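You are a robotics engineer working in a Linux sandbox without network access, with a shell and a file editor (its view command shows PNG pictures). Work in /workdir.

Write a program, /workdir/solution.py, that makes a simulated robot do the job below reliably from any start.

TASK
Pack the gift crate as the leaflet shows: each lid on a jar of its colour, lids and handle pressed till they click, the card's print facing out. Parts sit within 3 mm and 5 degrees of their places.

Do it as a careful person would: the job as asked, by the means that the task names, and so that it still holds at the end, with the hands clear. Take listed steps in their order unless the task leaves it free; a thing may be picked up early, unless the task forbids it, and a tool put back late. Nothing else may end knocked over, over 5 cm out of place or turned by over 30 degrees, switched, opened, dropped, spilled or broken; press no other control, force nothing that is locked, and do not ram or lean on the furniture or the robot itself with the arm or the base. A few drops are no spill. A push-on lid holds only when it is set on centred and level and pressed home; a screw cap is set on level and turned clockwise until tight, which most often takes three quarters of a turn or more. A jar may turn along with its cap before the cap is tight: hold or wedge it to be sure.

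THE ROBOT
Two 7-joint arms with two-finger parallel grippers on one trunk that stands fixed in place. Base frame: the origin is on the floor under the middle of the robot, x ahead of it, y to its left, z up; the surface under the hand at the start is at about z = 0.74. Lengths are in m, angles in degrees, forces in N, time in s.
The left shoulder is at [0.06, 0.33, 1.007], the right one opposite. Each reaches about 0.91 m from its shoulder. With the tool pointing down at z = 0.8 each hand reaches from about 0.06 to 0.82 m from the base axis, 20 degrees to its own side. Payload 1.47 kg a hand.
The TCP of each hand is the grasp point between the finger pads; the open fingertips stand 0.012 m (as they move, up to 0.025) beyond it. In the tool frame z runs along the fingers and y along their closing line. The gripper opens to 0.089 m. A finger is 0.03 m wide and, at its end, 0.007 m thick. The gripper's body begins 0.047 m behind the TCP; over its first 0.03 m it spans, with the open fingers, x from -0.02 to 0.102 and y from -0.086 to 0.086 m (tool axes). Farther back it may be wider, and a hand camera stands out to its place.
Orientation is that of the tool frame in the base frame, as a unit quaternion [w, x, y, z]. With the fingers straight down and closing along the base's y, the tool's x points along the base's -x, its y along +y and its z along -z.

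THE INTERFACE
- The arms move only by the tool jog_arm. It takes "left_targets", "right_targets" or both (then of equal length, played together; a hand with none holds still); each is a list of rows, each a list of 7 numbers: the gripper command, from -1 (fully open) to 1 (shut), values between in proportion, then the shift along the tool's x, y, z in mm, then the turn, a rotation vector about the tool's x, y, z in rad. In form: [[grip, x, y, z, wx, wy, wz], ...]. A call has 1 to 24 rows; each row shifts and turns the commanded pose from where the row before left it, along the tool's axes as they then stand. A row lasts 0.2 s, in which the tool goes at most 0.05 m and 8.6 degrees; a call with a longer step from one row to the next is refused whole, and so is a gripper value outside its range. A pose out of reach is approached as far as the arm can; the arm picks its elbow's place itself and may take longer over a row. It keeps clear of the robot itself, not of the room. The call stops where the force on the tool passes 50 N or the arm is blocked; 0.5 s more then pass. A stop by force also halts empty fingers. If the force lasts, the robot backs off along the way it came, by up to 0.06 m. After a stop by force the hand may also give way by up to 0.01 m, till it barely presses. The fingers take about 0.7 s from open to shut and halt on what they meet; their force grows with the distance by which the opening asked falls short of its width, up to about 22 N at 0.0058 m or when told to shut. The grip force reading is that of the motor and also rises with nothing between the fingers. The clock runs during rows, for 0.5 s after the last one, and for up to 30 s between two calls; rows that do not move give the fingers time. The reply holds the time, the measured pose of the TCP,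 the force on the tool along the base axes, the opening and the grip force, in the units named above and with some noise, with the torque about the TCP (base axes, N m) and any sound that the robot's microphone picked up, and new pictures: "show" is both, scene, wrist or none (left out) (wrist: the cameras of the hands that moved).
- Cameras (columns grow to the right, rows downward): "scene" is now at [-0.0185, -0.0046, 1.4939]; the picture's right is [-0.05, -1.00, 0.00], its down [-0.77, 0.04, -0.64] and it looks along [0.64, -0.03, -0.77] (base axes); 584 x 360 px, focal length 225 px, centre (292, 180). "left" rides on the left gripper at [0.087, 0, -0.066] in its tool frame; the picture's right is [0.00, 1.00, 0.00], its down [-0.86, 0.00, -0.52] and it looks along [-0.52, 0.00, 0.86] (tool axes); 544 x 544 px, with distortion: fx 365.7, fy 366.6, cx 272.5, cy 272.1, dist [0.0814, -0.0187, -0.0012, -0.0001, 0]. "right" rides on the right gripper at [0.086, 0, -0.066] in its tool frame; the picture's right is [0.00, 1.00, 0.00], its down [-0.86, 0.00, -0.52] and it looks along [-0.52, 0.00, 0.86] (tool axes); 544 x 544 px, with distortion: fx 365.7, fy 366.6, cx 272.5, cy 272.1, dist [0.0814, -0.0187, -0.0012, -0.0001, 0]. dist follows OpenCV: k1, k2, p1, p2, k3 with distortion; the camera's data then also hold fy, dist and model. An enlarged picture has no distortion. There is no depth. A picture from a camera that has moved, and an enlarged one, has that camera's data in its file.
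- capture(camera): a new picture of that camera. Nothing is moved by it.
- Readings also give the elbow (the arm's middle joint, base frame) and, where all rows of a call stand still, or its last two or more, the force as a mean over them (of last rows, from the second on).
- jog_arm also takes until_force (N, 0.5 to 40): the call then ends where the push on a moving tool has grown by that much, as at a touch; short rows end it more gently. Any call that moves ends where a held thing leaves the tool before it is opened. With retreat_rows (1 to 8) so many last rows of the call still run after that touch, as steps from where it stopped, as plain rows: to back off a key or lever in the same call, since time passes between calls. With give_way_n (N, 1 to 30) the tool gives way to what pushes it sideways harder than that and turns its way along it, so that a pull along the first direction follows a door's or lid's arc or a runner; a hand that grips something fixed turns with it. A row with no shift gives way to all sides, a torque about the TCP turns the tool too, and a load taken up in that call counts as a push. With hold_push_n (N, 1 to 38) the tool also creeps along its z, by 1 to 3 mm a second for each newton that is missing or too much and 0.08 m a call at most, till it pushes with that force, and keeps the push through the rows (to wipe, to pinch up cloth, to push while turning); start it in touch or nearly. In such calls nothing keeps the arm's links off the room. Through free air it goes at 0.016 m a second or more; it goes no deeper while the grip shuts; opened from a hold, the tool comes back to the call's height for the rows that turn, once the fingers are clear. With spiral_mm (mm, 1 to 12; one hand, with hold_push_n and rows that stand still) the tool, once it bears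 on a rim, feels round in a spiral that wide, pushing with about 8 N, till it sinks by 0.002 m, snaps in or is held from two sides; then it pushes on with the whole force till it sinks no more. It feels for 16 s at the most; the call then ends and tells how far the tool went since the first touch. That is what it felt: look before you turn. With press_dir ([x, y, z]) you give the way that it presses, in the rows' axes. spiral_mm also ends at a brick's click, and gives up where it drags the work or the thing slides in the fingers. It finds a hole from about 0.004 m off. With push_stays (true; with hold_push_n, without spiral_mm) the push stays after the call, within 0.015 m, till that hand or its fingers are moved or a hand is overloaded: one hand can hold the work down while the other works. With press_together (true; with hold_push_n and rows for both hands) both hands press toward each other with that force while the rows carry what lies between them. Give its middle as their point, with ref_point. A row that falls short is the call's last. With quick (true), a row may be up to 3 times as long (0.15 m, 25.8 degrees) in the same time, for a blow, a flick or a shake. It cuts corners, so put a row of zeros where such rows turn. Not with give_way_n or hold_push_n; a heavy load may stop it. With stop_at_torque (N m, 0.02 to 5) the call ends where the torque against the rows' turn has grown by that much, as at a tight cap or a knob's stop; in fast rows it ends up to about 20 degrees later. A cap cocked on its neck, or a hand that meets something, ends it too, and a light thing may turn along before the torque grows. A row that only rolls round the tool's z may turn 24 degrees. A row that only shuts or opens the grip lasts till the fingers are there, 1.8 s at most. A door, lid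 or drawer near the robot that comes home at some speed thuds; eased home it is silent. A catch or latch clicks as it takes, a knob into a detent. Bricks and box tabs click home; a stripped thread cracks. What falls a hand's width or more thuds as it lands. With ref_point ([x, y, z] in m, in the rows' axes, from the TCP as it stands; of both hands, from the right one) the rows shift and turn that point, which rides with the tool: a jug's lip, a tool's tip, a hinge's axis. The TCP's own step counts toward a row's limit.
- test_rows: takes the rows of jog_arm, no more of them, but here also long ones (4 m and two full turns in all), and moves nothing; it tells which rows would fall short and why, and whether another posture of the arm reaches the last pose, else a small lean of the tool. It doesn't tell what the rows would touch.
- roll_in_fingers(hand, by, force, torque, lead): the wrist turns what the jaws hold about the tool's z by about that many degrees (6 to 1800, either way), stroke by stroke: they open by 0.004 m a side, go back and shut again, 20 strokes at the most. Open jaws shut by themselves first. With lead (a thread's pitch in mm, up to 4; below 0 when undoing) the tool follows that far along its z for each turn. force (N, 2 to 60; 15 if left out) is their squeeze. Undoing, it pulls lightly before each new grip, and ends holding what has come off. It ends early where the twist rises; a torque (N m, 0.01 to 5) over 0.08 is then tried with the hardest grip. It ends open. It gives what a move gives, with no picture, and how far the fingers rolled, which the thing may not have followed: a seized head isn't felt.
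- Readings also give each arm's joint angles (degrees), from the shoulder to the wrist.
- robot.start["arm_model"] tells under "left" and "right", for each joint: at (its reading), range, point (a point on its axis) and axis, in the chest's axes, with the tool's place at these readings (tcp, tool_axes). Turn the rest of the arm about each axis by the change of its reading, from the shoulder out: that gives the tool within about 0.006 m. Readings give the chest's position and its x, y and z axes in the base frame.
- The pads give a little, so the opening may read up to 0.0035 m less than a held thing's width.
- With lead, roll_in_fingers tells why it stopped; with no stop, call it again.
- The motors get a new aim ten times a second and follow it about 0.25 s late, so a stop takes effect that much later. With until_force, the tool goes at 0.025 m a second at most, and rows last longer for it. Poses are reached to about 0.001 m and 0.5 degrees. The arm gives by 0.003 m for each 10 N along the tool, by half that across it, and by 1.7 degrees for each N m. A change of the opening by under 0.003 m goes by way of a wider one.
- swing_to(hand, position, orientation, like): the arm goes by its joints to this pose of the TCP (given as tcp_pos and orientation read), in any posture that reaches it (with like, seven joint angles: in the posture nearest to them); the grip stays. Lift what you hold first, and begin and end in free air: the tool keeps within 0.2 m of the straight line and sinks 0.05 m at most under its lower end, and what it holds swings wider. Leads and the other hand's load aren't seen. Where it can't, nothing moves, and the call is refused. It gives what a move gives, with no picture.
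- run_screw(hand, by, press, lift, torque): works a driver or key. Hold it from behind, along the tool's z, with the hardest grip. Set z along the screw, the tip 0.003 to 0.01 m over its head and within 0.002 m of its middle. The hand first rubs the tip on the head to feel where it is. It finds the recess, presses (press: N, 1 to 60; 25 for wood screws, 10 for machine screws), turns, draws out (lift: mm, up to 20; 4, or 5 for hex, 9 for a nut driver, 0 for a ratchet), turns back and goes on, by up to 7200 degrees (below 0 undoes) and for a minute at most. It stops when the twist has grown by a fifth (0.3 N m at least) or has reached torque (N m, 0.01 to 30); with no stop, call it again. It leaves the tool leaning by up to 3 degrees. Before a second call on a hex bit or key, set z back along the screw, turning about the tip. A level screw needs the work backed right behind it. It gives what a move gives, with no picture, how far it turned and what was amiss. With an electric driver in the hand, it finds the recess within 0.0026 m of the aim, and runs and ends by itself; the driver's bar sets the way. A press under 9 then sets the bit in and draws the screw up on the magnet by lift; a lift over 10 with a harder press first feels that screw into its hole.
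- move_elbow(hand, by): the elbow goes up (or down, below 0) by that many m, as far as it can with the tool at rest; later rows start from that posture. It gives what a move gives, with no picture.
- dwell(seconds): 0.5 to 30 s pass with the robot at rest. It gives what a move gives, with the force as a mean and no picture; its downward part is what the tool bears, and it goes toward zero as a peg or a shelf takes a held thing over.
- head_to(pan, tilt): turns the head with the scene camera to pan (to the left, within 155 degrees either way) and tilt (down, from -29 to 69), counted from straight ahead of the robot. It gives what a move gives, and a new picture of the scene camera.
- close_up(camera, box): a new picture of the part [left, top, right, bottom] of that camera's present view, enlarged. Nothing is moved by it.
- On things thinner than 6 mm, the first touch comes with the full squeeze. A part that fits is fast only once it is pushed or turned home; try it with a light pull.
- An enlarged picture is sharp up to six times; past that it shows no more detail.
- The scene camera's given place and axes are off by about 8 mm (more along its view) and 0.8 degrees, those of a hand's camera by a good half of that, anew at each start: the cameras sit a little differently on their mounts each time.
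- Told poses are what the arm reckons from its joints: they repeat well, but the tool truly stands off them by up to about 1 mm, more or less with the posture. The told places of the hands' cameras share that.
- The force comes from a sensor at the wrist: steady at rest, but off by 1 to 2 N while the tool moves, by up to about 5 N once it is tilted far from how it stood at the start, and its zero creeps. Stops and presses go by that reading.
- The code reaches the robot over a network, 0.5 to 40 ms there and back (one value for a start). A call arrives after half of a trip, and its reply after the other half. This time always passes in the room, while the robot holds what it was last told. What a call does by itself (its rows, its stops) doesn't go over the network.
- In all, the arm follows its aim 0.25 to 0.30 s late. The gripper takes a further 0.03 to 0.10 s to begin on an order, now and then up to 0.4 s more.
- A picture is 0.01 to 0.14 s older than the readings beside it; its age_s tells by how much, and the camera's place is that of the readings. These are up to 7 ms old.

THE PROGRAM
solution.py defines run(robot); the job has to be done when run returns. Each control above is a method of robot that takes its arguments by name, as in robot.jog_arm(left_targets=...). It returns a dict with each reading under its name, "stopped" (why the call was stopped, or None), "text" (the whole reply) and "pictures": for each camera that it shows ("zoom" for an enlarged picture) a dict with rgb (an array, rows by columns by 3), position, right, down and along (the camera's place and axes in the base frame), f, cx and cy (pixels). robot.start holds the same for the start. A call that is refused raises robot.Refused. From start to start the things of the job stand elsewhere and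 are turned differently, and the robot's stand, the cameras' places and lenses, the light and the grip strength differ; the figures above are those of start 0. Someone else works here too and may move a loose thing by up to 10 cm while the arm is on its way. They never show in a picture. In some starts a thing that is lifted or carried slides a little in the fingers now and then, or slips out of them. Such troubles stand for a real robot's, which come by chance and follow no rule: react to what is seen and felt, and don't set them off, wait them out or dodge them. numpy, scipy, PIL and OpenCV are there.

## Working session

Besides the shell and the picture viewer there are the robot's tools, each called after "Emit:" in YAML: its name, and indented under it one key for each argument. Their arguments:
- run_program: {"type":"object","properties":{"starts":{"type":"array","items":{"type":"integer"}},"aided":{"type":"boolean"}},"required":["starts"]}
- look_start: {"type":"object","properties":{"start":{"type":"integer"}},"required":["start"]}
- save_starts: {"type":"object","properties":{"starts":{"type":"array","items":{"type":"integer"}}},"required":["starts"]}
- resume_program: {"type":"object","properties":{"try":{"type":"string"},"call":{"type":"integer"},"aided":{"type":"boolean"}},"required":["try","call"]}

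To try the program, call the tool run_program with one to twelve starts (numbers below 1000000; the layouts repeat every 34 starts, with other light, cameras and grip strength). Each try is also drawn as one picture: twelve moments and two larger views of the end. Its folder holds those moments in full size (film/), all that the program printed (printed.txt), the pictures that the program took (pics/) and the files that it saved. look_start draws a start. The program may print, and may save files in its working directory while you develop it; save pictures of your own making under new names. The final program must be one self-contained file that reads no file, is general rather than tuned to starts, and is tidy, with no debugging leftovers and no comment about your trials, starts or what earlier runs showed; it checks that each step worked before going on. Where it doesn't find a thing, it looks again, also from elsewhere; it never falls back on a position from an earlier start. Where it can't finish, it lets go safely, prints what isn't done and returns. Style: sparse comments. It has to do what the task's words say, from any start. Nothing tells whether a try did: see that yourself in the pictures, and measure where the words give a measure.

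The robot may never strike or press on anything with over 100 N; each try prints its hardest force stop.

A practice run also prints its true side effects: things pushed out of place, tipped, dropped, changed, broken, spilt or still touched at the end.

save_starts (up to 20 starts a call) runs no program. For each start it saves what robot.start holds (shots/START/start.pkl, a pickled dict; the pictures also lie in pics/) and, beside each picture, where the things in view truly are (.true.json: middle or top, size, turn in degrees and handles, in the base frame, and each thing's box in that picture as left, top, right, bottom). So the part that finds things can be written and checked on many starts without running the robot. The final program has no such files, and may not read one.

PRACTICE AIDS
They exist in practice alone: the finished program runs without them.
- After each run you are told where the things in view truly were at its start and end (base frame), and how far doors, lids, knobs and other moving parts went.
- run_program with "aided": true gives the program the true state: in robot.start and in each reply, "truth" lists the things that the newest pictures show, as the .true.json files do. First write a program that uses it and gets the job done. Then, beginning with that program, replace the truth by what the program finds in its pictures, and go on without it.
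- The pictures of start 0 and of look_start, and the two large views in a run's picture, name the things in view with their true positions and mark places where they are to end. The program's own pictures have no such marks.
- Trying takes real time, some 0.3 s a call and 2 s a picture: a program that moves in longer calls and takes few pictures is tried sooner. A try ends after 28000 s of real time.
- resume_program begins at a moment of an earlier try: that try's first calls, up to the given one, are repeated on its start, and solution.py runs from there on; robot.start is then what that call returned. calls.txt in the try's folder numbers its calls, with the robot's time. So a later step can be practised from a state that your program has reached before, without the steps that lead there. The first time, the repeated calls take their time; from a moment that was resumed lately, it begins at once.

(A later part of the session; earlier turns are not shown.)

```bash
cd /workdir/dev && cat p4_shape.py p5_fit.py p6_find.py p6_hunt.py
```

```text
# ---------------------------------------------------------------- the things of the job

def polyline(*corners, spacing=4.0, facing=(0, 0, 0)):
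    """Rows of point, direction, facing and whiteness along lines between corners given in mm."""
    out = []
    for a, b in zip(np.array(corners[:-1], float), np.array(corners[1:], float)):
        length = np.linalg.norm(b - a)
        at = np.linspace(2, length - 2, int(round(length / spacing))) if length > 8 else length * np.array([0.4, 0.6])
        out += [np.r_[(a + s * (b - a) / length) / 1000, (b - a) / length, facing, 0] for s in at]
    return np.array(out)


def rectangle(x, y, z, spacing=4.0):
    (x0, x1), (y0, y1) = [(-e, e) if np.isscalar(e) else e for e in (x, y)]
    return polyline((x0, y0, z), (x1, y0, z), (x1, y1, z), (x0, y1, z), (x0, y0, z), spacing=spacing)


def circle(radius, z, facing=0, count=48, white=False):
    """facing: 1 for a line that shows on the side toward the eye, -1 on the other side."""
    a = np.arange(count) * 2 * np.pi / count
    out, along = np.c_[np.cos(a), np.sin(a), 0 * a], np.c_[-np.sin(a), np.cos(a), 0 * a]
    return np.c_[(out * radius + [0, 0, z]) / 1000, along, out * facing + [0, 0, 0.3 * (facing < 0)], 0 * a + white]


def plate(half, thickness, height, bevel=0):
    """The edges of an upright plate."""
    x, y, top = half - bevel, thickness / 2, height - bevel
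    lines = [polyline((-x, k * y, height), (x, k * y, height), spacing=5) for k in (1, -1)]
    lines += [polyline((-x, k * y, 0), (x, k * y, 0), spacing=5, facing=(0, k, 0)) for k in (1, -1)]
    lines += [polyline((j * half, k * y, top), (j * half, k * y, bevel), spacing=2.5) for j in (1, -1) for k in (1, -1)]
    return lines + [polyline((j * x, -y, height), (j * x, y, height)) for j in (1, -1)]


def slot(x, mouth, end):
    """The edges of a slot in a divider, on both its faces."""
    return [polyline((x - 2.3, y, mouth), (x - 2.3, y, end), (x + 2.3, y, end), (x + 2.3, y, mouth), spacing=1.5,
                     facing=(0, y / 4, 0)) for y in (2, -2)]


def moved(T, lines):
    return np.c_[apply(T, lines[:, :3]), lines[:, 3:6] @ T[:3, :3].T, lines[:, 6:9] @ T[:3, :3].T, lines[:, 9]]


def facing(lines, eye, least=0.15):
    return lines[~lines[:, 6:9].any(1) | ((unit(eye - lines[:, :3]) * lines[:, 6:9]).sum(1) > least)]


@dataclass(eq=False)
class Shape:
    """Origin in the middle of the underside, x along the length, z up."""
    name: str
    solids: list
    lines: list
    marks: list = None      # lines that tell which way up it is
    opaque: list = None
    side: tuple = None      # radius and heights of a round part's wall
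    paint: list = None      # rings that show its colour
    bare: list = None       # rings that do not

    def at(self, T):
        return [s.at(T) for s in self.solids]

    @cached_property
    def skin(self):
        return np.vstack([s.skin(0.008) for s in self.solids])

    @cached_property
    def middle(self):
        return (self.skin.min(0) + self.skin.max(0)) / 2

    def visible(self, lines, T, view, others):
        lines = facing(np.vstack(lines), apply(inverse(T), view.eye))
        points = apply(T, lines[:, :3])
        own = [s.at(T) for s in self.opaque or self.solids]
        shown = view.shows(points, own, -0.0006, anywhere=True)
        return lines[shown & view.shows(points, others)], shown.sum()

    def outline(self, T, view, others=()):
        """The points, directions and whiteness, in the shape's axes, of the edges that the view can show."""
        lines = list(self.lines)
        if self.side:
            (radius, low, high), (x, y, _) = self.side, apply(inverse(T), view.eye) * 1000
            for k in (1, -1) if np.hypot(x, y) > 2 * radius else ():
                a = np.arctan2(y, x) + k * np.arccos(radius / np.hypot(x, y))
                lines.append(polyline(*[(radius * np.cos(a), radius * np.sin(a), z) for z in (low, high)], spacing=3))
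        lines = self.visible(lines, T, view, others)[0]
        return lines[:, :3], lines[:, 3:6], lines[:, 9] > 0


class Turned:
    """A shape in other axes."""
    side = None

    def __init__(self, shape, pose):
        self.shape, self.pose, self.solids = shape, pose, shape.at(pose)

    def outline(self, T, view, others=()):
        points, tangents, white = self.shape.outline(T @ self.pose, view, others)
        return apply(self.pose, points), tangents @ self.pose[:3, :3].T, white


BOTH = (1, -1)
LEANING = turn("y", -60)

CRATE = Shape(
    "crate",
    [block(100, 68, (0, 7)), block(46, (-77, -68), (0, 25))]
    + [s for k in BOTH for s in (block(100.5, (62 * k, 68.6 * k), (0, 48)), block((93.9 * k, 100.5 * k), 68, (0, 48)),
                                 block((100 * k, 113 * k), 16, (0, 47)))],
    [rectangle(100.5, 68.6, 48), rectangle(93.9, 62.0, 48)])
TRAY = Shape(
    "tray",
    [block(140, 125, (0, 4))] + [s for k in BOTH for s in (block(140, (119 * k, 125 * k), (0, 12)),
                                                           block((134 * k, 140 * k), 125, (0, 12)))],
    [polyline(*ends, spacing=8) for k in BOTH for ends in (((-128, 125 * k, 11), (128, 125 * k, 11)),
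                                                           ((140 * k, -113, 11), (140 * k, 113, 11)))])
LEAFLET = Shape(
    "leaflet",
    [block((0, 297), 210, (-30, 0)).at(LEANING), block((90, 150), 210, (0, 150)), block((45, 150), 210, (0, 75))],
    [moved(LEANING, rectangle((1, 297), 210, 0, spacing=10))])
WALL = Shape("wall", [block((190, 300), 1500, (0, 800))], [])
LONG = Shape("long divider", [block(93, 2, (0, 40))], plate(93, 4, 40, 2), marks=slot(32, 38, 20) + slot(-32, 38, 20))
SHORT = Shape("short divider", [block(61, 2, (0, 40))], plate(61, 4, 40, 2), marks=slot(0, 2, 20))
CARD = Shape("card", [block(40, 1.5, (0, 56))], plate(40, 3, 56))
HANDLE = Shape(
    "handle",
    [block(109, 9, (107, 119))] + [block((101.5 * k, 109.5 * k), 9, (0, 107)) for k in BOTH],
    [line for k in BOTH for line in (polyline((-108, 8.7 * k, 119), (108, 8.7 * k, 119), facing=(0, -k, 0.3)),
                                     polyline((-108, 8.7 * k, 107), (108, 8.7 * k, 107), facing=(0, k, 0)),
                                     polyline((108.5 * k, -8, 119), (108.5 * k, 8, 119), spacing=1.5))]
    + [polyline((u * j, 8.9 * k, 102), (u * j, 8.9 * k, 25), spacing=6) for u in (101.5, 109.5) for j in BOTH for k in BOTH])
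JAR = Shape(
    "jar", [drum(26, (0, 73)), drum(23.5, (73, 85))],
    [circle(26.3, 47.3, 1, 96, white=True), circle(26.3, 11.4, 1, 32, white=True), circle(26.3, 50, -1, 40)],
    opaque=[drum(26, (8, 49)), drum(20, (49, 80))], side=(26.3, 8, 70),
    paint=[circle(26, z, 1, 36) for z in (16, 26, 42)], bare=[circle(26, 60, 1, 36), circle(29, -3, 1, 36)])
STICKS = [circle(radius, 82, 0, 9) for radius in (5, 11)] + [circle(20, z, 1, 24) for z in (62, 74)]
LID = Shape(
    "lid", [drum(26.5, (0, 12))],
    [circle(25.5, 12, 1), circle(26.5, 0, 1), circle(26.5, 11, -1, 64), moved(turn("x", 180), circle(26.5, 0, -1))],
    marks=[moved(turn("x", 180), circle(23.8, 0, -1, 64))], side=(26.5, 1, 11),
    paint=[circle(radius, 12, 0, radius) for radius in (7, 15, 23)], bare=[circle(33, 12, -1, 36), circle(33, 0, 1, 36)])
PADS = Shape("fingertips", [], [polyline(*ends, spacing=1.5) for k in BOTH for ends in (
    ((12, 44.85 * k, 11.4), (-14, 44.85 * k, 11.4)), ((-15.6, 44.85 * k, 10), (-15.6, 44.85 * k, -17)),
    ((15, 51.9 * k, 12), (15, 51.9 * k, -4)), ((15, 44.4 * k, 10.3), (15, 52.9 * k, 10.3)))])

COLOURS = ("red", "green", "yellow")
ACROSS = turn("z", -90)
CLIPS = ([(LONG, shift(0.118, 0, 0.006) @ ACROSS), (SHORT, shift(0.081, 0, 0.006) @ ACROSS),
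          (SHORT, shift(0.044, 0, 0.006) @ ACROSS)],
         [(HANDLE, shift(0, -0.088, 0.006)), (CARD, shift(0.122, 0.036, 0.006) @ ACROSS)])
TRAYS = [Shape("tray", TRAY.solids + clips, TRAY.lines) for clips in (
    [block(6, 4, (4, 18)).at(shift(x, y * k)) for x, y in ((0.118, 0.063), (0.081, 0.042), (0.044, 0.042)) for k in BOTH],
    [block((99 * k, 115 * k), (-102, -74), (4, 28)) for k in BOTH] + [block((116, 128), (y - 4, y + 4), (4, 21)) for y in (12, 60)])]


@dataclass(eq=False)
class Part:
    shape: Shape
    pose: np.ndarray
    colour: str = ""
    quality: float = 1.0
    blur: float = 0.01
    place: np.ndarray = None    # its pose in the crate's axes, once it is packed
    clipped: bool = False
    astray: bool = False        # it has fallen, and may lie in any way

    def __str__(self):
        return f"{self.colour} {self.shape.name}".strip()

    @property
    def solids(self):
        return self.shape.at(self.pose)

    @property
    def upright(self):
        return self.pose[2, 2] > 0.997

    @property
    def middle(self):
        return apply(self.pose, self.shape.middle)

    @property
    def foot(self):
        return apply(self.pose, self.shape.skin)[:, 2].min()


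# ---------------------------------------------------------------- fitting shapes to pictures

def search(shape, T, views, others=(), x=0.0, y=0.0, z=0.0, spins=(0.0,), axis="z"):
    """The pose near T whose outline lies best on edges, and how well (0 to 1)."""
    step = 1.5 * min(view.pixel_size(T[:3, 3]) for view in views)
    shifts = np.stack(np.meshgrid(span(x, step), span(y, step), span(z, 1.5 * step)), -1).reshape(-1, 3)
    moves = (shifts @ T[:3, :3].T).astype(np.float32)[:, None]
    outlines = [shape.outline(T, view, others) for view in views]
    best = 0.0, T
    for spin in spins:
        turned, total, count = T @ turn(axis, spin), 0.0, 0
        for view, (points, tangents, _) in zip(views, outlines):
            every = 1 + len(points) // 80
            points, tangents = apply(turned, points[::every]), tangents[::every] @ turned[:3, :3].T
            if len(points):
                nx, ny = view.normals(points, tangents).T
                way = np.rint(np.arctan2(ny, nx) * 8 / np.pi).astype(int) % 8
                u, v = view.pixels(points.astype(np.float32) + moves)
                total, count = total + view.edges[v, u, way].sum(1), count + len(points)
        if count and total.max() / count > best[0]:
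            best = total.max() / count, T @ frame(shifts[total.argmax()]) @ turn(axis, spin)
    return best[1], best[0]


@dataclass
class Matches:
    """Outline points of a shape and the edges found for them in one view."""
    view: View
    points: np.ndarray
    pixels: np.ndarray
    normals: np.ndarray
    sought: int

    def errors(self, T):
        return ((self.view.project(apply(T, self.points)) - self.pixels) * self.normals).sum(1)


def match(shape, T, view, others, reach):
    points, tangents, white = shape.outline(T, view, others)
    if not len(points):
        return Matches(view, points, np.zeros((0, 2)), np.zeros((0, 2)), 0)
    found, pixels, normals = view.nearest_edges(apply(T, points), tangents @ T[:3, :3].T, white, reach)
    return Matches(view, points[found], pixels[found], normals[found], len(points))


def solve(errors, p, scale=0.6):
    """Least squares that gives little weight to stray edges; the unknowns are counted in their freedoms."""
    for _ in range(6):
        e, unknowns = errors(p), np.eye(len(p))
        J = np.array([errors(p + 1e-4 * d) - e for d in unknowns]) / 1e-4
        weighed = J / (1 + (e / scale) ** 2)
        p = p - np.linalg.solve(weighed @ J.T + unknowns, weighed @ e + p)
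    return p


def fit(shape, T, views, others=(), free=STANDING, reaches=(3, 2, 1.5)):
    """The pose refined on the edges, the share of the outline that they bear out, and its number of points."""
    start, p = T, np.zeros(6)
    free = free * [1, 1, 1, 1, 1, not shape.side]
    for reach in reaches:
        matches = [match(shape, T, view, others, reach) for view in views]
        p = solve(lambda p: np.concatenate([m.errors(start @ twist(free * p)) for m in matches]), p, reach / 3)
        T = start @ twist(free * p)
    sought = sum(m.sought for m in matches)
    return T, sum((np.abs(m.errors(T)) < 1).sum() for m in matches) / max(sought, 1), sought


def sighting(shape, T, view, others=()):
    """The edges of a shape near T in a view whose camera is not yet calibrated."""
    T = fit(shape, T, [view], others, freedom(4, 1))[0]
    m = match(shape, T, view, others, 1.5)
    good = np.abs(m.errors(T)) < 1
    return Matches(view, m.points[good], m.pixels[good], m.normals[good], m.sought)


def adjust(camera, pads, rims=(), crate=np.eye(4), free=STANDING):
    """Sets the camera's error from sightings of the fingertips and of the crate; returns the crate's pose."""
    def errors(p):
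        camera.error = camera.play * p[:6]
        return np.concatenate([m.errors(np.eye(4)) for m in pads] + [0.4 * m.errors(crate @ twist(free * p[6:])) for m in rims])

    p = solve(errors, solve(errors, np.r_[camera.error / camera.play, np.zeros(6)], 100), 1)
    errors(p)
    return crate @ twist(free * p[6:])


def calibrate(camera, views, crate, others=()):
    """Finds how a hand's camera sits, from its open fingertips and the crate's rim; returns the crate's pose."""
    bare = [view.unhidden(inverse(view.tool)) for view in views]
    T, _ = search(PADS, np.eye(4), bare[:3], (), 0.014, 0.011, 0.018)
    pads = [sighting(PADS, T, view) for view in bare]
    adjust(camera, pads)
    rims = [sighting(CRATE, search(CRATE, crate, [view], others, 0.03, 0.03, 0, span(4, 1))[0], view, others) for view in views]
    rims = [m for m in rims if len(m.points) > max(60, 0.5 * m.sought)]
    if len(rims) < 2:
        raise Trouble("the crate does not show in the hand's camera")
    return adjust(camera, pads, rims, crate)


# ---------------------------------------------------------------- finding things

CELL = 0.004
IN_FINGERS = freedom((4, 0.3, 4), (0.3, 6, 0.1))
LIKELY = {JAR: 0.35, LID: 0.55}
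PLAN = np.stack(np.meshgrid(np.arange(0.26, 1.0, CELL), np.arange(-0.76, 0.6, CELL), [TABLE], indexing="ij"), -1)[:, :, 0]


def patches(view, pixels, height, half, spins=(0,), count=3, least=0.15):
    """Poses on the table where a rectangle at that height is best filled with the marked pixels."""
    points = (PLAN + [0, 0, height]).astype(np.float32)
    mask = (view.read(pixels, points) & view.shows(points)).astype(np.float32)
    offsets = np.stack(np.meshgrid(*[span(np.hypot(*half) + 0.02, CELL)] * 2, indexing="ij"), -1)
    scores = []
    for spin in spins:
        out = (np.abs(offsets @ turn("z", spin)[:2, :2]) - half).max(-1)
        kernel = (out < 0) - 0.5 * ((out > 0.008) & (out < 0.016))
        scores.append(cv2.filter2D(mask, -1, kernel / (out < 0).sum(), borderType=cv2.BORDER_CONSTANT))
    best, which, poses = np.max(scores, 0), np.argmax(scores, 0), []
    while len(poses) < count and best.max() > least:
        at = np.unravel_index(best.argmax(), best.shape)
        poses.append(frame(PLAN[at]) @ turn("z", spins[which[at]]))
        best[np.linalg.norm(PLAN - PLAN[at], axis=2) < 1.5 * min(half)] = 0
    return poses


def locate(shape, T, views, others, reach, spin=0, free=STANDING):
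    """Searches round T and refines; returns the pose and the share of its outline that was found."""
    step = np.degrees(1.5 * min(view.pixel_size(T[:3, 3]) for view in views) / max(s.half.max() for s in shape.solids))
    T = search(shape, T, views, others, reach, reach, 0, span(spin, step))[0]
    T, share, count = fit(shape, T, views, others, free)
    return T, share * min(1, count / 24)


def track(shape, T, views, others, reach=0.004):
    """Like locate, for a thing that has most likely stayed where it was."""
    kept, share, count = fit(shape, T, views, others)
    found = locate(shape, T, views, others, reach, 0 if shape.side else 1)
    return max((kept, share * min(1, count / 24)), found, key=lambda f: f[1] + 0.03 * (f[0] is kept))


def find_in_fingers(shape, grip, tool, view):
    """The tool's pose in the axes of a held part, which may have slid or turned between the pads; None if in doubt."""
    pads = shift(z=0.012)
    held, start = Turned(shape, inverse(grip @ pads)), tool @ pads
    if len(held.outline(start, view)[0]) < (50 if shape is JAR else 24):
        return None
    guesses = [start] + [search(held, start @ turn("y", tilt), [view], (), *reach)[0]
                         for tilt in (0, 3, -3, 6, -6, 10, -10, 16, -16, 24, -24) for reach in ((0.005, 0, 0.008), (0.018, 0, 0.022))]
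    T, share, _ = max((fit(held, T, [view], (), IN_FINGERS) for T in guesses),
                      key=lambda f: f[2] * (f[1] - 0.55) - np.dot(apart(f[0], start), (300, 1)))
    far = np.greater(apart(T, start), (0.005, 3)).any()
    note("load", shape.name, share, (inverse(start) @ T)[:3, 3] * 1000, apart(T, start)[1])
    return grip @ pads @ inverse(T) @ tool if share > (0.78 if far and shape is JAR else 0.6) else None


def find_fingers(tool, opening, view):
    """Where the other hand's fingertips are, as this camera sees them."""
    y, tip = opening * 500 + 7, fingertip(opening) * 1000
    lines = [polyline((-15, k * y, tip - 14), (-15, k * y, tip), (15, k * y, tip), (15, k * y, tip - 14), spacing=1.5,
                      facing=(0, k, 0)) for k in BOTH]
    shape = Shape("fingertips", [], lines)
    T, share, _ = fit(shape, search(shape, tool, [view], (), 0.005, 0, 0.005)[0], [view], (), freedom((3, 0.1, 3), 0.1))
    return T if share > 0.6 else tool


def paint_score(shape, colour, T, view, others, reach=0.0):
    """The place near T where a jar or lid suits the colours best, how well, and how much of it is in sight."""
    shifts = np.stack(np.meshgrid(span(reach, 0.002), span(reach, 0.002), [0]), -1).reshape(-1, 1, 3)

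    def share(lines, name, default):
        lines, total = shape.visible(lines, T, view, others)
        found = view.coloured(name, apply(T, lines[:, :3]) + shifts).mean(1) if len(lines) > 3 else default
        return found + np.zeros(len(shifts)), len(lines) / max(total, 12)

    score, in_sight = share(shape.paint, colour, 0)
    score -= 0.7 * share(shape.bare, colour, 0)[0]
    if shape is JAR:
        score *= np.minimum(1, 0.5 + share(STICKS, "sticks", 0.3)[0])
    near = score >= score.max() - 0.02
    return frame(shifts[near].mean(0)[0]) @ T, score.max(), in_sight


def judge(shape, colour, T, view, others, ground):
    """The jar or lid that may stand near T; its quality is 0 where the view cannot tell."""
    for reach in (0.02, 0.006):
        T, score, _ = paint_score(shape, colour, ground(T), view, others, reach)
        if score < 0.25:
            return Part(shape, T, colour, 0)
    T, share = locate(shape, ground(T), [view], others, 0.006)
    _, score, in_sight = paint_score(shape, colour, T, view, others)
    sunk = clearance(apply(T, circle(20, 18 if shape is JAR else 11, 0, 12)[:, :3]), others) < 0
    quality = 0 if sunk or in_sight < 0.25 else score * share * min(1, 0.6 + in_sight)
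    return Part(shape, frame(T[:3, 3]), colour, quality, view.pixel_size(T[:3, 3]) / max(in_sight, 0.1))


def gap(a, b):
    return np.linalg.norm((a.middle - b.middle)[:2])


def spot(view, others, ground):
    """The jars and lids that a view shows whole, the surest first."""
    guesses = []
    for colour in COLOURS:
        for T in patches(view, view.masks[colour], 0.012, (0.02, 0.02), count=14, least=0.1):
            toward = unit((view.eye - T[:3, 3]) * [1, 1, 0])
            slope = np.linalg.norm((view.eye - T[:3, 3])[:2]) / (view.eye[2] - TABLE)
            guesses += [(LID, colour, T), (JAR, colour, frame(toward * (0.017 * slope - 0.02)) @ T)]
    found = []
    for part, guess in sorted(((judge(*g, view, others, ground), g) for g in guesses), key=lambda j: -j[0].quality):
        if part.quality > 0 and all(gap(part, p) > 0.045 for p in found):
            nearby = [s for p in found for s in p.solids if gap(part, p) < 0.2]
            part = judge(*guess, view, others + nearby, ground) if nearby else part
            if part.quality > LIKELY[part.shape]:
                found.append(part)
    room = np.vstack([circle(22, z, 0, 12) for z in (10, 75)])[:, :3]
    return [p for p in found if view.shows(apply(p.pose, room)).mean() > 0.85]


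def holder_contrast(crate, views):
    """How the card holder's spot stands out from the same line beside it; middling where it is hidden."""
    def colour(view, y, z, *ends):
        points = apply(crate, np.vstack([polyline((a, y, z), (b, y, z), spacing=2) for a, b in ends])[:, :3])
        seen = view.read(view.rgb, points[view.shows(points, CRATE.at(crate)[2:], 0)])
        return np.log(np.median(seen, axis=0) + 4) if len(seen) > 7 else np.full(3, np.nan)

    contrasts = [np.linalg.norm(colour(view, *line, (54, 70), (-70, -54)) - colour(view, *line, (-40, 40)))
                 for view in views for line in ((-71, 25), (-75, 25), (-77, 20))]
    return np.nanmean([0.35] + contrasts)


def brownness(shape, T, view):
    """How much of the top edge of a wooden part shows its colour."""
    top = shape.solids[0]
    points = apply(T @ top.pose, np.linspace([-0.9, 0, 1], [0.9, 0, 1], 40) * top.half)
    points = points[view.shows(points)]
    return (view.coloured("brown", points) | view.coloured("wood", points)).mean() if len(points) > 4 else 0


def printed(T, view, others=()):
    """Whether the card's face toward the view bears lettering."""
    x, z = np.meshgrid(span(0.03, 0.001), span(0.019, 0.001))
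    points = apply(T, np.stack([x, 0 * x, z + 0.028], -1))
    strokes = cv2.morphologyEx(np.log(view.read(view.smooth, points)[..., 1]), cv2.MORPH_BLACKHAT, np.ones((9, 3)))
    return np.mean(strokes[view.shows(points, others)] > 0.06) > 0.12


def right_way_round(shape, T, views, others):
    """How well the slots, the hollow or the print bear out a pose; above 0 if they do."""
    merit = 0
    for view in views:
        if shape is CARD:
            side = unit(apply(inverse(T), view.eye))[1]
            if abs(side) > 0.3 and view.shows(apply(T, shape.skin), others).mean() > 0.5:
                merit += 10 * side * (-1 if printed(T, view, others) else 1)
        elif shape.marks:
            marks = match(Shape("marks", shape.solids, shape.marks), T, view, others, 1)
            merit += (np.abs(marks.errors(T)) < 1).sum() - 0.4 * marks.sought
    return merit


# ---------------------------------------------------------------- finding a part that has fallen

def coats(shape, colour):
    """The solids of a part, each with the colours that it may show."""
    if shape is JAR:
        return [(drum(26, (12, 47)), [colour]), (drum(17, (52, 80)), ["sticks"])]
    return [(s, {LID: [colour], CARD: ["brown", "lettered"]}.get(shape, ["brown"])) for s in shape.solids]


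def stray_colour(view, colours, things):
    """For each pixel: 1 where it has a colour that no known thing accounts for, down to -1 where it surely has not."""
    mask = np.any([view.masks[colour] for colour in colours], axis=0)
    size = int(0.085 * (view.focal[0] * -view.pose[2, 2] / (view.eye[2] - TABLE)))
    stray = mask & (cv2.morphologyEx(mask.astype(np.uint8), cv2.MORPH_OPEN, np.ones((size, size))) == 0)
    weights = np.where(stray, 1, -0.8).astype(np.float32)
    for thing in things:
        covered = view.covered(thing.solids)
        alike = thing.shape is LEAFLET or mask[covered].sum() > 0.25 * covered.sum()
        weights[covered & (alike | ~stray)] = -0.1
    weights[view.covered(view.body)] = weights[[0, -1]] = weights[:, [0, -1]] = 0
    return weights


class Hunt:
    """The search for a part in views from several sides, first by its colour, then by its edges."""

    def __init__(self, part, views, things):
        self.part, self.shape, self.views = part, part.shape, views
        self.others = [s for thing in things for s in thing.solids]
        self.rng = np.random.default_rng(0)
        solids = coats(part.shape, part.colour)
        self.hub = solids[0][0].pose
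        self.stride = np.r_[1, 1, 1, 1.2 / np.abs(self.shape.skin - self.hub[:3, 3]).max(0)[[2, 0, 0]].clip(0.025)]
        self.layers = []
        for solid, colours in solids:
            points, areas = solid.at(inverse(self.hub)).facets(0.011)
            wall = (areas[:, 2] == 0) | (part.shape is not JAR)
            self.layers.append((points[wall], areas[wall], [stray_colour(view, colours, things) for view in views]))

    def covering(self, R, hubs):
        """How much stray colour (square metres) the part covers in each of many poses."""
        total = 0
        for points, areas, maps in self.layers:
            placed = (points @ R.transpose(0, 2, 1) + hubs[:, None]).astype(np.float32)
            total -= 0.3 * np.maximum(0, TABLE - placed[..., 2].min(1))
            for view, weights in zip(self.views, maps):
                toward = np.einsum("nij,ni->nj", R, unit(view.eye - hubs))
                total += (np.maximum(toward @ areas.T, 0) * view.read(weights, placed)).sum(1)
        return total

    def guesses(self, count=500):
        """Poses round the part's last one that cover much stray colour; they get fewer and better."""
        rng = self.rng
        spots = [*self.part.middle[:2], TABLE] + rng.uniform((-0.2, -0.2, 0), (0.2, 0.2, 0.135), (300000, 3))
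        votes = sum(view.read(weights, spots) for view, weights in zip(self.views, self.layers[0][2]))
        hubs = spots[np.argsort(-votes - rng.random(len(spots)))[:count]]
        resting = np.c_[rng.choice((0, 0, 90, -90, 180), count), np.zeros(count), rng.uniform(0, 360, count)]
        R = Rotation.from_euler("xyz", resting + rng.choice((1, 30), (count, 1)) * rng.normal(size=(count, 3)), True).as_matrix()
        best = self.covering(R, hubs)
        for sizes in np.geomspace(0.02, 0.003, 600).reshape(4, -1):
            for size in sizes:
                steps = size * self.stride * rng.standard_t(2, (count, 6)) * rng.random((count, 1)) * (rng.random((count, 6)) < 0.4)
                tried = R @ Rotation.from_rotvec(steps[:, 3:]).as_matrix(), hubs + np.einsum("nij,nj->ni", R, steps[:, :3])
                score = self.covering(*tried)
                better = score > best
                R[better], hubs[better], best[better] = tried[0][better], tried[1][better], score[better]
            fittest = np.tile(np.argsort(-best)[:count // 2], 2)
            R, hubs, best = R[fittest], hubs[fittest], best[fittest]
            yield from (frame(hubs[i], R[i]) for i in range(0, count // 2, 5))

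    def refined(self, hub):
        """Merit, the hub's pose and the share of the outline found, after a fit to the edges."""
        T, share, count = fit(self.shape, hub @ inverse(self.hub), self.views, self.others, freedom(5, 5), (4, 2.5, 1.5))
        hub, free = T @ self.hub, clearance(apply(T, self.shape.skin), self.others) > -0.006
        area = self.covering(hub[None, :3, :3], hub[None, :3, 3])[0]
        return free * max(area, 0) * count * max(share - 0.3, 0) ** 2, hub, share * min(1, count / 80)

    def result(self):
        """The part's pose and the share of its outline that bears it out."""
        shape, fits = self.shape, [self.refined(hub) for hub in self.guesses()]
        for size in np.geomspace(0.005, 0.001, 80):
            fits.sort(key=lambda f: -f[0])
            fits.append(self.refined(fits[self.rng.integers(5)][1] @ twist(size * self.stride * self.rng.normal(size=6))))
        merit, hub, share = max(fits, key=lambda f: f[0])
        flips = [np.eye(4)] + [turn(axis, 180) for axis in "xyz" if shape not in (JAR, HANDLE)]
        T = max((hub @ flip @ inverse(self.hub) for flip in flips),
                key=lambda T: right_way_round(shape, T, self.views, self.others) - apart(T, self.part.pose)[1] / 90)
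        return T, share * (merit > 0)
```

```bash
cd /workdir/dev && cat p7_plan.py p8_bench.py t15.py t16.py
```

```text
# ---------------------------------------------------------------- ways to hold the parts

@dataclass(eq=False)
class Grip:
    """The tool's pose in a part's axes, the width between the pads, and how much the grip is disliked."""
    pose: np.ndarray
    width: float
    cost: float = 0.0
    gentle: bool = False

    @property
    def approach(self):
        return self.width + 0.016

    @property
    def release(self):
        return self.width + (0.009 if self.width > 0.01 else 0.007)

    def at(self, T):
        return replace(self, pose=T @ self.pose)


@dataclass
class Handling:
    grips: list
    rescue: list        # grips for a part that has fallen over
    spins: tuple        # turns about its upright that leave the part the same
    rise_out: float     # straight lift out of its spot
    rise_in: float      # straight descent into its place
    entry: float        # height over its place at which it first meets it
    caught: float       # height under which it has surely gone in
    touch: float = LIGHT_TOUCH
    press: tuple = ()
    clicks: bool = False
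    leans: tuple = (0,)


def grip_at(point, inset, width, tilt, yaw=0):
    """The tool's pose with the point (mm) between the pads, inset mm behind their tips."""
    return tool_pose(np.divide(point, 1000), yaw, tilt) @ shift(z=inset / 1000 - fingertip(width))


def low_grip(x, height, width, tilt, yaw=0):
    """The tool's pose with the pads' lowest corner at that height."""
    slant = np.radians(abs(tilt))
    from_corner = min(15, 2.5 / max(np.sin(slant), 0.01))
    pose = grip_at((x, 0, height + from_corner * np.sin(slant)), 0, width, tilt, yaw)
    return pose @ shift(x=np.sign(tilt) * (15 - from_corner) / 1000)


def edge_grips(height, width, offsets, yaws=(0,)):
    return [Grip(grip_at((k * offset, 0, height), 0, width, tilt, yaw), width, (tilt / 14) ** 2 + cost)
            for offset, cost in offsets for k in BOTH[:1 + (offset > 0)] for tilt in span(30, 10) for yaw in yaws]


def flat_grips(shape, offsets, gentle=False):
    """Grips on a plate or bar that stands on its head, and from edge to edge on one that lies on its side."""
    body = shape.solids[0]
    upright = edge_grips(1000 * (body.pose[2, 3] + body.half[2]) - 14, 2 * body.half[1], [(x, DETOUR) for x in offsets], HALF_TURNS)
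    grips = [grip.at(body.pose @ turn("y", 180) @ inverse(body.pose)) for grip in upright if shape is not HANDLE]
    for face, yaw, offset, tilt in itertools.product(BOTH, HALF_TURNS, sorted({*offsets, *(-x for x in offsets)}), (0, 10, -10, 20, -20)):
        lying = body.pose @ turn("x", 90 * face) @ shift(z=-body.half[1])
        pose = lying @ low_grip(offset, max(0.5, 1000 * body.half[1] - 5), 2 * body.half[2], tilt, yaw)
        grips.append(Grip(pose, 2 * body.half[2], DETOUR + (tilt / 8) ** 2, gentle))
    return grips


def jar_grips(height, tilts):
    return [Grip(grip_at((0, 0, height), 11, 0.0515, tilt), 0.0515, (tilt / 10) ** 2) for tilt in tilts]


def lid_grips(tilts, cost=0):
    return [Grip(low_grip(0, 1.7, 0.0525, tilt), 0.0525, cost + (tilt / 8) ** 2) for tilt in tilts]


DETOUR = 9
HALF_TURNS, ANY_SPIN = (0, 180), tuple(np.arange(0, 360, 7.5))
TILTS = (0, 7, -7, 14, -14, 21, -21, 28, -28, 35, -35, 42, -42, 49, -49)
LEANS = (0, 3.5, -3.5, 7, -7)
FEELERS = ((0, 0), (0, 0), (1.5, 0), (-1.5, 0), (0, 1.5), (0, -1.5), (3, 0), (-3, 0))
UPSIDE_DOWN = shift(z=0.012) @ turn("x", 180)
HANDLING = {
    LONG: Handling(edge_grips(24, 0.004, ((12, 0), (55, 2))), flat_grips(LONG, (0, 52, 70)), HALF_TURNS,
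                   rise_out=0.02, rise_in=0.05, entry=0.041, caught=0.025, touch=4, press=(7,), leans=LEANS),
    SHORT: Handling(edge_grips(24, 0.004, ((26, 0), (38, 1))), flat_grips(SHORT, (20, 40)), HALF_TURNS,
                    rise_out=0.02, rise_in=0.05, entry=0.041, caught=0.018, touch=4, press=(7,), leans=LEANS),
    CARD: Handling(edge_grips(48, 0.003, ((0, 0), (32, 0.5)), HALF_TURNS), flat_grips(CARD, (0, 22), True), (0,),
                   rise_out=0.02, rise_in=0.06, entry=0.008, caught=0.005, leans=LEANS),
    HANDLE: Handling(edge_grips(100, 0.018, ((0, 0), (55, 3))), flat_grips(HANDLE, (0, 50)), HALF_TURNS,
                     rise_out=0.03, rise_in=0.06, entry=0.032, caught=0.022, touch=8, press=(12, 20, 28), clicks=True),
    JAR: Handling(jar_grips(61, TILTS), jar_grips(50, (45, -45, 55, -55, 65, -65)), ANY_SPIN,
                  rise_out=0.04, rise_in=0.095, entry=0.041, caught=0.012),
    LID: Handling(lid_grips(TILTS), [grip.at(UPSIDE_DOWN) for grip in lid_grips(TILTS[:9], DETOUR)], ANY_SPIN,
                  rise_out=0.012, rise_in=0.03, entry=0.009, caught=0.005, press=(8, 12), clicks=True)}


# ---------------------------------------------------------------- planning

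NO_WAY = np.inf, None
CRUISE = TABLE + 0.12
MEETING = shift(0.44, 0, 1.02)


@dataclass
class Pick:
    arm: Arm
    grip: Grip
    pose: np.ndarray


def slant(T):
    """The fingers' angle from straight down."""
    return np.degrees(np.arccos(np.clip(-T[2, 2], -1, 1)))


def strain(arm, T, rise=0.0, spare=0.005):
    """How near a pose, and the way straight up from it, come to the arm's limits."""
    stretch, roll = arm.posture(T)
    stretch = max(stretch, arm.posture(shift(z=rise) @ T)[0])
    if not (STRETCH[0] < stretch < STRETCH[1] - spare and abs(roll) < ROLL_LIMIT - 2000 * spare):
        return np.inf
    return max(0, stretch - 0.615) / 0.015 + (roll / 130) ** 4 + abs(roll - arm.posture(arm.aim)[1]) / 300


def easiest(arm, poses, rise, points, solids, spare=0.005):
    """Of tool poses with their costs, the one that is best in reach and has the clearest way down to it."""
    best = NO_WAY
    for cost, T in sorted(((cost + strain(arm, T, rise, spare), T) for cost, T in poses), key=lambda option: option[0]):
        room = 0.012 * (apply(T, points[points[:, 2] < -0.045])[:, 2].min() > TABLE + 0.01)
        for lift in np.arange(0, 0.13, 0.02):
            if room < 0.0015 or cost + 0.012 / room - 1 >= best[0]:
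                break
            room = clearance(apply(arm.drawn_in(shift(z=lift) @ T), points), solids, room)
        else:
            if room >= 0.0015:
                best = min(best, (cost + 0.012 / room - 1, T), key=lambda option: option[0])
    return best


def above(solids, part):
    """The solids that stand higher than a part's underside and near it."""
    near = np.array([*part.pose[:2, 3], part.foot]) + [[-0.35, -0.35, 0.001], [0.35, 0.35, 1]]
    return [s for s in solids if (s.bounds[1] > near[0]).all() and (s.bounds[0] < near[1]).all()]


def taking(arm, part, grip, solids):
    way, pivot = HANDLING[part.shape], shift(z=grip.pose[2, 3] - 0.018)
    poses = [(abs(lean) / 2, part.pose @ turn("z", spin) @ pivot @ turn("x", lean) @ inverse(pivot) @ grip.pose)
             for spin in way.spins for lean in (way.leans if part.upright else (0,))]
    points = hand_points(grip.approach if part.place is None else grip.release, grip.width)
    if part.astray:
        poses = [(cost + (slant(T) / 10) ** 2 + (T[2, 1] / 0.15) ** 2, T) for cost, T in poses
                 if slant(T) < 55 and apply(T, points)[:, 2].min() > part.foot - 0.0005]
    return easiest(arm, poses, way.rise_out, points, above(solids, part))


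def putting(arm, shape, pose, grip, solids, spare=0.005):
    way = HANDLING[shape]
    poses = [(0, pose @ turn("z", spin) @ grip.pose) for spin in way.spins if slant(pose @ grip.pose) < 70]
    points = hand_points(grip.release, grip.width)
    return easiest(arm, poses, way.rise_in, points, above(solids, Part(shape, pose)), spare)


def endings_of(arm, shape, goal, solids):
    """The cost of setting a part on its place with each of its grips."""
    return {grip: grip.cost + putting(arm, shape, goal, grip, solids)[0] for grip in HANDLING[shape].grips if grip.cost < DETOUR}


def meeting(giver, taker, given, taken):
    """Cost and pose of a part between the hands, such that each wrist is on its own side."""
    wrists = [apply(grip.pose, (0, 0, -0.247)) for grip in (given, taken)]
    y = unit(wrists[0] - wrists[1]) * giver.sign
    x = unit(np.cross(y, given.pose[:3, 1] if abs(y @ given.pose[:3, 1]) < 0.5 else given.pose[:3, 0]))
    axes = frame((given.pose[:3, 3] + taken.pose[:3, 3]) / 2, np.c_[x, y, np.cross(x, y)])
    options = [NO_WAY]
    for pose in (MEETING @ turn("y", angle) @ inverse(axes) for angle in range(0, 360, 15)):
        hands = [(giver, pose @ given.pose), (taker, pose @ taken.pose)]
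        if all(slant(T) < 100 for _, T in hands):
            options.append((sum(strain(arm, T) + (slant(T) / 90) ** 2 + abs(T[0, 2] - 0.2) for arm, T in hands), pose))
    return min(options, key=lambda option: option[0])


def handover(giver, taker, shape, grip, endings):
    """Cost, the part's pose and the taker's grip for passing a part from hand to hand."""
    way, best = HANDLING[shape], NO_WAY
    hand = hand_solids(grip.pose, grip.approach) + hand_solids(grip.pose, grip.width)
    for other, cost in sorted(((g, min(cost, g.cost + 3 * DETOUR)) for g, cost in endings.items()), key=lambda e: e[1]):
        for taken in (other.at(turn("z", spin)) for spin in way.spins if spin % 90 == 0 and cost < best[0]):
            points = apply(taken.pose, hand_points(taken.approach, taken.width))
            room = min(clearance(points, hand), clearance(points[np.linalg.norm(points, axis=1) > 0.17], hand, 0.09) / 3)
            if room > 0.006 and cost + 0.03 / room < best[0]:
                effort, pose = meeting(giver, taker, grip, taken)
                best = min(best, (cost + 0.03 / room + effort, (pose, taken)), key=lambda option: option[0])
    return best


def can_stop_over(shape, grip):
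    return bool(shape.side) and slant(grip.pose) < 70


def plan_pick(arms, part, goal, solids):
    """The way to take a part that gets it to the goal most easily, with its cost."""
    way, best = HANDLING[part.shape], NO_WAY
    endings = {arm: endings_of(arm, part.shape, goal, solids) for arm in arms}
    last = min(cost for arm in arms for cost in endings[arm].values())
    for direct in (True, False):
        for (arm, other), grip in itertools.product((arms, arms[::-1]), way.grips + way.rescue * part.astray):
            rest = endings[arm].get(grip, np.inf) if direct else grip.cost + DETOUR + last
            if rest < best[0]:
                cost, T = taking(arm, part, grip, solids)
                if not direct and not can_stop_over(part.shape, grip) and cost + rest < best[0]:
                    rest += handover(arm, other, part.shape, grip, endings[other])[0] - last
                if cost + rest < best[0]:
                    best = cost + rest, Pick(arm, grip, T)
    return best


def free_spots(arm, toward, solids):
    """Poses on the table where the load can be put down, with their costs; roomy ones on the way come first."""
    shape = arm.load.shape
    spots = np.stack(np.meshgrid(np.arange(0.32, 0.66, 0.02), np.arange(-0.44, 0.38, 0.02), [TABLE]), -1).reshape(-1, 3)
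    ends = span(shape.solids[0].half[0] - 0.02, 0.02)[:, None, None] * [1, 0, 0] + [0, 0, 0.01]
    room = np.min([s.distance(spots + ends).min(0) for s in solids], axis=0)
    merit = np.minimum(room, 0.09) - 0.1 * np.linalg.norm(spots - (toward[:3, 3] + arm.shoulder) / 2, axis=1)
    for i in [i for i in np.argsort(-merit) if room[i] > 0.045][:120:4]:
        cost = putting(arm, shape, frame(spots[i]), arm.grip, solids)[0]
        if cost < 2 * DETOUR:
            yield cost, frame(spots[i])


def plan_stopover(arms, arm, goal, solids):
    """A free spot from where the load goes most easily to the goal."""
    best = NO_WAY
    for cost, T in free_spots(arm, goal, solids):
        if cost < best[0]:
            cost += plan_pick(arms, Part(arm.load.shape, T), goal, solids)[0]
            best = min(best, (cost, T), key=lambda option: option[0])
        if best[0] < DETOUR:
            break
    if best[1] is None:
        raise Trouble(f"there is no room to put the {arm.load} down")
    return best[1]


def threading(arm, T):
    """Poses that slide the card down the crate's wall into its holder, one corner first; T is the last of all."""
    along_toward_up_tilt = ((-3, -2.5, 41, 5), (-3, -2.5, 19, 5), (-3, 1.5, 18, 5), (-3, 1.5, 10, 5),
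                            (1.8, 1.2, 10, 5), (1.8, 1, 9.5, 2.5), (1.8, 0.8, 9, 0), (0, 0, 7, 0))
    home, grip = T @ inverse(arm.grip.pose), arm.grip.pose
    ways = [[home @ frame(np.array([k * (40 + u), v, z]) / 1000) @ turn("y", k * tilt) @ shift(-0.04 * k) @ grip
             for u, v, z, tilt in along_toward_up_tilt] for k in BOTH]
    return min(ways, key=lambda poses: arm.posture(poses[0])[0])


def hover(arm, T, solids):
    """The lowest pose over T from which the hand can travel."""
    points = arm.points
    for lift in max(0, CRUISE - apply(T, points)[:, 2].min()) + np.arange(0, 0.25, 0.015):
        pose = arm.drawn_in(shift(z=lift) @ T)
        if clearance(apply(pose, points), solids) > 0.02:
            return pose
    raise Trouble("there is no room for the hand")


def route(arm, goal, solids):
    """Poses up, across and down to the goal; the wrist turns the way round that its last joint allows."""
    def across(a, b, extra, step):
        return [arm.drawn_in(T) for T in between(a, b, extra, step)]

    def jump(extra):
        return np.abs(np.diff([arm.posture(T)[1] for T in [arm.aim] + across(arm.aim, goal, extra, 0.045)])).max()

    extra, points = min((0, 360, -360), key=lambda extra: (jump(extra) > 90, abs(extra))), arm.points
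    for floor in min(arm.aim[2, 3], goal[2, 3]) + np.arange(0, 0.3, 0.02):
        a, b = (arm.drawn_in(shift(z=max(0, floor - T[2, 3])) @ T) for T in (arm.aim, goal))
        if all(clearance(apply(T, points), solids, 0.02) > 0.018 for T in across(a, b, extra, 0.015)[1:]):
            return between(arm.aim, a) + across(a, b, extra, 0.045) + between(b, goal)
    raise Trouble("there is no free way for the hand")


def gaze(arm, target, yaw, tilt, distance):
    """The tool's pose with its camera aimed at the target."""
    mount = arm.camera.mount
    return tool_pose(target, yaw, tilt) @ frame(rotation=mount[:3, :3]) @ shift(z=-distance) @ inverse(mount)


def viewpoint(arm, target, roll, distance, solids):
    """A tool pose from which the hand's camera looks at the target; with roll 0 it is on the far side."""
    x, y, _ = target - arm.shoulder
    yaw = np.degrees(np.arctan2(y, x)) + arm.sign * (180 - roll)
    poses = [hover(arm, gaze(arm, target, yaw, tilt, distance), solids) for tilt in (0, 10, -10, 20, -20, 30, -30, 40, 50, 60)]

    def squint(T):
        x, y, z = apply(inverse(T @ arm.camera.mount), target)
        return max(np.hypot(x, y) / z, 0.1) + (abs(arm.posture(T)[1]) > ROLL_LIMIT - 10)

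    return min(poses, key=squint)


# ---------------------------------------------------------------- what is known of the table

KIT = {(LONG, ""): 1, (SHORT, ""): 2, (HANDLE, ""): 1, (CARD, ""): 1, **dict.fromkeys(itertools.product((JAR, LID), COLOURS), 2)}


def level(T, z=TABLE):
    return shift(T[0, 3], T[1, 3], z) @ turn("z", heading(T))


class Bench:
    """The things on the table. A part in the crate has a place there and moves with it."""

    def __init__(self, arms):
        self.arms, self.crate = arms, None
        self.furniture, self.trays, self.parts = [], [], []

    def solids(self, *without):
        return [s for thing in self.things + self.trays + self.furniture[1:] if thing not in without for s in thing.solids]

    @property
    def things(self):
        """What can hide a part or be mistaken for it."""
        return [self.crate, *self.furniture[:1], *self.parts]

    def screens(self, *without):
        return [s for thing in self.things if thing not in without for s in thing.solids]

    def ground(self, T):
        on_tray = any((np.abs(apply(inverse(t.pose), T[:3, 3])[:2]) < t.shape.solids[0].half[:2]).all() for t in self.trays)
        return level(T, TABLE + TRAY_FLOOR * on_tray)

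    def loose(self, *shapes):
        return [p for p in self.parts if p.place is None and p.shape in shapes]

    @property
    def standing(self):
        return [p for p in self.loose(JAR, LID) if not p.astray]

    def move_crate(self, pose):
        self.crate.pose = pose
        for part in self.parts:
            if part.place is not None:
                part.pose = pose @ part.place

    @property
    def packed(self):
        return [p for p in self.parts if p.place is not None]

    def crate_shape(self):
        """The crate with what is in it; the lids help to find it where they hide its rim."""
        lines = CRATE.lines + [moved(p.place, LID.lines[0][::2]) for p in self.packed if p.shape is LID]
        return Shape("packed crate", CRATE.solids + [s for p in self.packed for s in p.shape.at(p.place)], lines)

    def find_crate(self, view):
        """Finds the crate anywhere in a picture from the head, up to half a turn."""
        guesses = patches(view, view.masks["wood"], 0.03, (0.105, 0.073), range(0, 180, 6), 2)
        found = [locate(CRATE, T, [view], (), 0.02, 8, freedom((10, 10, 8), (0.5, 0.5, 10))) for T in guesses]
        T, share = max(found, key=lambda f: f[1], default=(None, 0))
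        if share < 0.6:
            raise Trouble("the crate was not found")
        self.crate = Part(CRATE, level(T))

    def find_furniture(self, view):
        T = fit(LEAFLET, search(LEAFLET, shift(0.82, -0.05, TABLE), [view], (), 0.12, 0.25, 0, span(4, 2))[0], [view])[0]
        self.furniture = [Part(LEAFLET, T), Part(WALL, frame(T[:3, 3]))]
        guesses = patches(view, view.masks["blue"], 0.008, (0.14, 0.125), range(-45, 46, 5), 3)
        found = sorted((locate(TRAY, T, [view], (), 0.008, 5) for T in guesses), key=lambda f: -f[1])[:2]
        if len(found) < 2 or found[1][1] < 0.3:
            raise Trouble("the trays were not found")
        self.trays = [Part(shape, T) for shape, (T, _) in zip(TRAYS, sorted(found, key=lambda f: -f[0][1, 3]))]

    def find_clipped(self, tray, clips, view=None):
        """Lists the parts that stand in a tray's clips; with a view, only those that it bears out."""
        self.parts = [p for p in self.parts if not (p.clipped and any(p.shape is shape for shape, _ in clips))]
        clips = [(shape, T) for shape, T in clips if self.lacks(shape)]
        if view and clips:
            solids, lines = [s for shape, T in clips for s in shape.at(T)], [moved(T, np.vstack(shape.lines)) for shape, T in clips]
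            tray.pose = locate(Shape("clipped parts", solids, lines), tray.pose, [view], self.screens(), 0.03, 2)[0]
        parts = [Part(shape, tray.pose @ T, clipped=True) for shape, T in clips]
        parts = [part for part in parts if all(gap(part, p) > 0.02 for p in self.loose(part.shape))]
        for part in sorted(parts, key=lambda p: -brownness(p.shape, p.pose, view) if view else 0):
            if self.lacks(part.shape) and (not view or brownness(part.shape, part.pose, view) > 0.2):
                self.parts.append(part)

    def keep(self, sightings):
        """Makes the likeliest sightings the list of standing jars and lids."""
        self.parts = [p for p in self.parts if p not in self.standing]
        for part in sorted(sightings, key=lambda p: -p.quality):
            if self.lacks(part.shape, part.colour) and all(gap(part, p) > 0.045 for p in self.loose(JAR, LID)):
                same = [p for p in sightings if str(p) == str(part) and gap(part, p) < 0.025]
                self.parts.append(replace(min(same, key=lambda p: p.blur / p.quality), quality=part.quality))

    def update(self, view):
        """Follows loose jars and lids that have been moved into the view."""
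        for seen in spot(view, self.screens(*self.standing), self.ground):
            known = min(self.standing, key=lambda p: gap(p, seen), default=None)
            if known and gap(known, seen) < 0.012:
                known.pose = seen.pose if seen.blur < known.blur and str(seen) == str(known) else known.pose
            elif seen.quality > 0.6:
                twins = [p for p in self.standing if str(p) == str(seen) and gap(p, seen) < 0.12]
                gone = [p for p in twins if paint_score(p.shape, p.colour, p.pose, view, self.screens(p), 0.006)[1] < 0.4]
                if gone:
                    min(gone, key=lambda p: gap(p, seen)).pose = seen.pose
                    note("moved", seen, seen.pose[:2, 3] * 1000)

    def clues(self, shape, colour, views, lost):
        """Where a missing part may lie: where one like it was lost, or where its colour shows without a reason."""
        poses = [p.pose for p in lost[::-1] if p.shape is shape and p.colour == colour][:1]
        for view in views:
            stray = stray_colour(view, coats(shape, colour)[0][1], self.things) > 0
            for T in patches(view, stray, 0.015, (0.02, 0.02), count=1, least=0.3):
                if all(apart(T, U)[0] > 0.15 for U in poses):
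                    poses.append(T)
        return poses[:4]

    def add_found(self, part):
        grounded = self.ground(part.pose)
        part.astray = not part.shape.side or part.pose[2, 2] < 0.994 or abs(part.pose[2, 3] - grounded[2, 3]) > 0.003
        part.pose = part.pose if part.astray else grounded
        self.parts.append(part)

    def lacks(self, shape, colour=""):
        known = self.parts + [arm.load for arm in self.arms if arm.load]
        return sum(p.shape is shape and p.colour == colour for p in known) < KIT[shape, colour]

    def missing(self):
        return [kind for kind in KIT if self.lacks(*kind)]
from lib import *
import lib
lib.note=lambda *a:print('    ',*a)
ims=[];lab=[]
for n in sys.argv[2:]:
    L=runlog(n)
    for i,e in enumerate(L):
        if e['tag']=='drop' and L[i-1]['tag']!='drop' and any(k in e['dropped'][0] for k in sys.argv[1].split(',')):
            E=[x for x in L[i:i+3] if x['tag']=='drop'];V=[view_of(x) for x in E];B=bench_of(e);sh,col,at=e['dropped'];part=Part(SH[sh],at,col);t0=time.time()
            B.furniture=B.furniture[:2]
            H=Hunt(part,V,[B.crate,B.furniture[0]]+B.parts);T,share=H.result()
            if T is None: print(n,i,part,'none');continue
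            c=apply(T,part.shape.middle);tr=[t for x in E for t in x['truth'] if sh.split()[-1] in t['name'].split()]
            t=min(tr,key=lambda t:np.linalg.norm(t['centre']-c),default=None)
            print(n,i,part,f'share {share:.2f} tilt {np.degrees(np.arccos(T[2,2])):.0f}',t and (((c-t['centre'])*1000).round(1),t['tilt']),f'{time.time()-t0:.0f}s',round(right_way_round(part.shape,T,V,H.others)),'area',round(H.covering(T[None,:3,:3],(T@H.hub)[None,:3,3])[0]*1e4))
            for v in V:
                h={'handle':150,'long divider':150}.get(sh,75)
                ims.append(cv2.resize(crop(v,T,h,2,part.shape.outline(T,v,B.screens())[0],part.shape.middle[2]),(260,260),interpolation=cv2.INTER_AREA));lab.append(f'{n[4:]} {i} {share:.2f}')
if 'jar' not in sys.argv[1]: mont(ims,6,labels=lab)
# plan rescues for the parts found in the drop experiment
from mock import *
for n in sys.argv[2:]:
    L=runlog(n)
    for i,e in enumerate(L):
        if e['tag']=='drop' and L[i-1]['tag']!='drop' and any(k in e['dropped'][0] for k in sys.argv[1].split(',')):
            V=[view_of(x) for x in L[i:i+2]];B=bench_of(e);sh,col,at=e['dropped'];B.furniture=B.furniture[:2];B.trays=[Part(s,p.pose) for s,p in zip(TRAYS,B.trays)]
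            f=f'/tmp/h_{n}_{i}.pkl'
            if not os.path.exists(f): pickle.dump(Hunt(Part(SH[sh],at,col),V,B.things).result(),open(f,'wb'))
            T,share=pickle.load(open(f,'rb'));part=Part(SH[sh],T,col)
            if share<.68: print(n,i,part,'not found',round(share,2));continue
            B.add_found(part)
            if not part.astray: continue
            pk=Packer(Mock());pk.bench=B;B.arms=pk.arms;t0=time.time()
            c,pick=plan_pick(pk.arms,part,pk.goal_of(part),B.solids(part))
            print(n,i,part,f'{share:.2f} tilt {np.degrees(np.arccos(T[2,2])):.0f}',part.middle.round(2),f'cost {c:.0f}',pick and (pick.arm.side,f'slant {slant(pick.pose):.0f} grip {slant(pick.grip.pose):.0f}',pick.grip.width),f'{time.time()-t0:.0f}s',flush=True)
```

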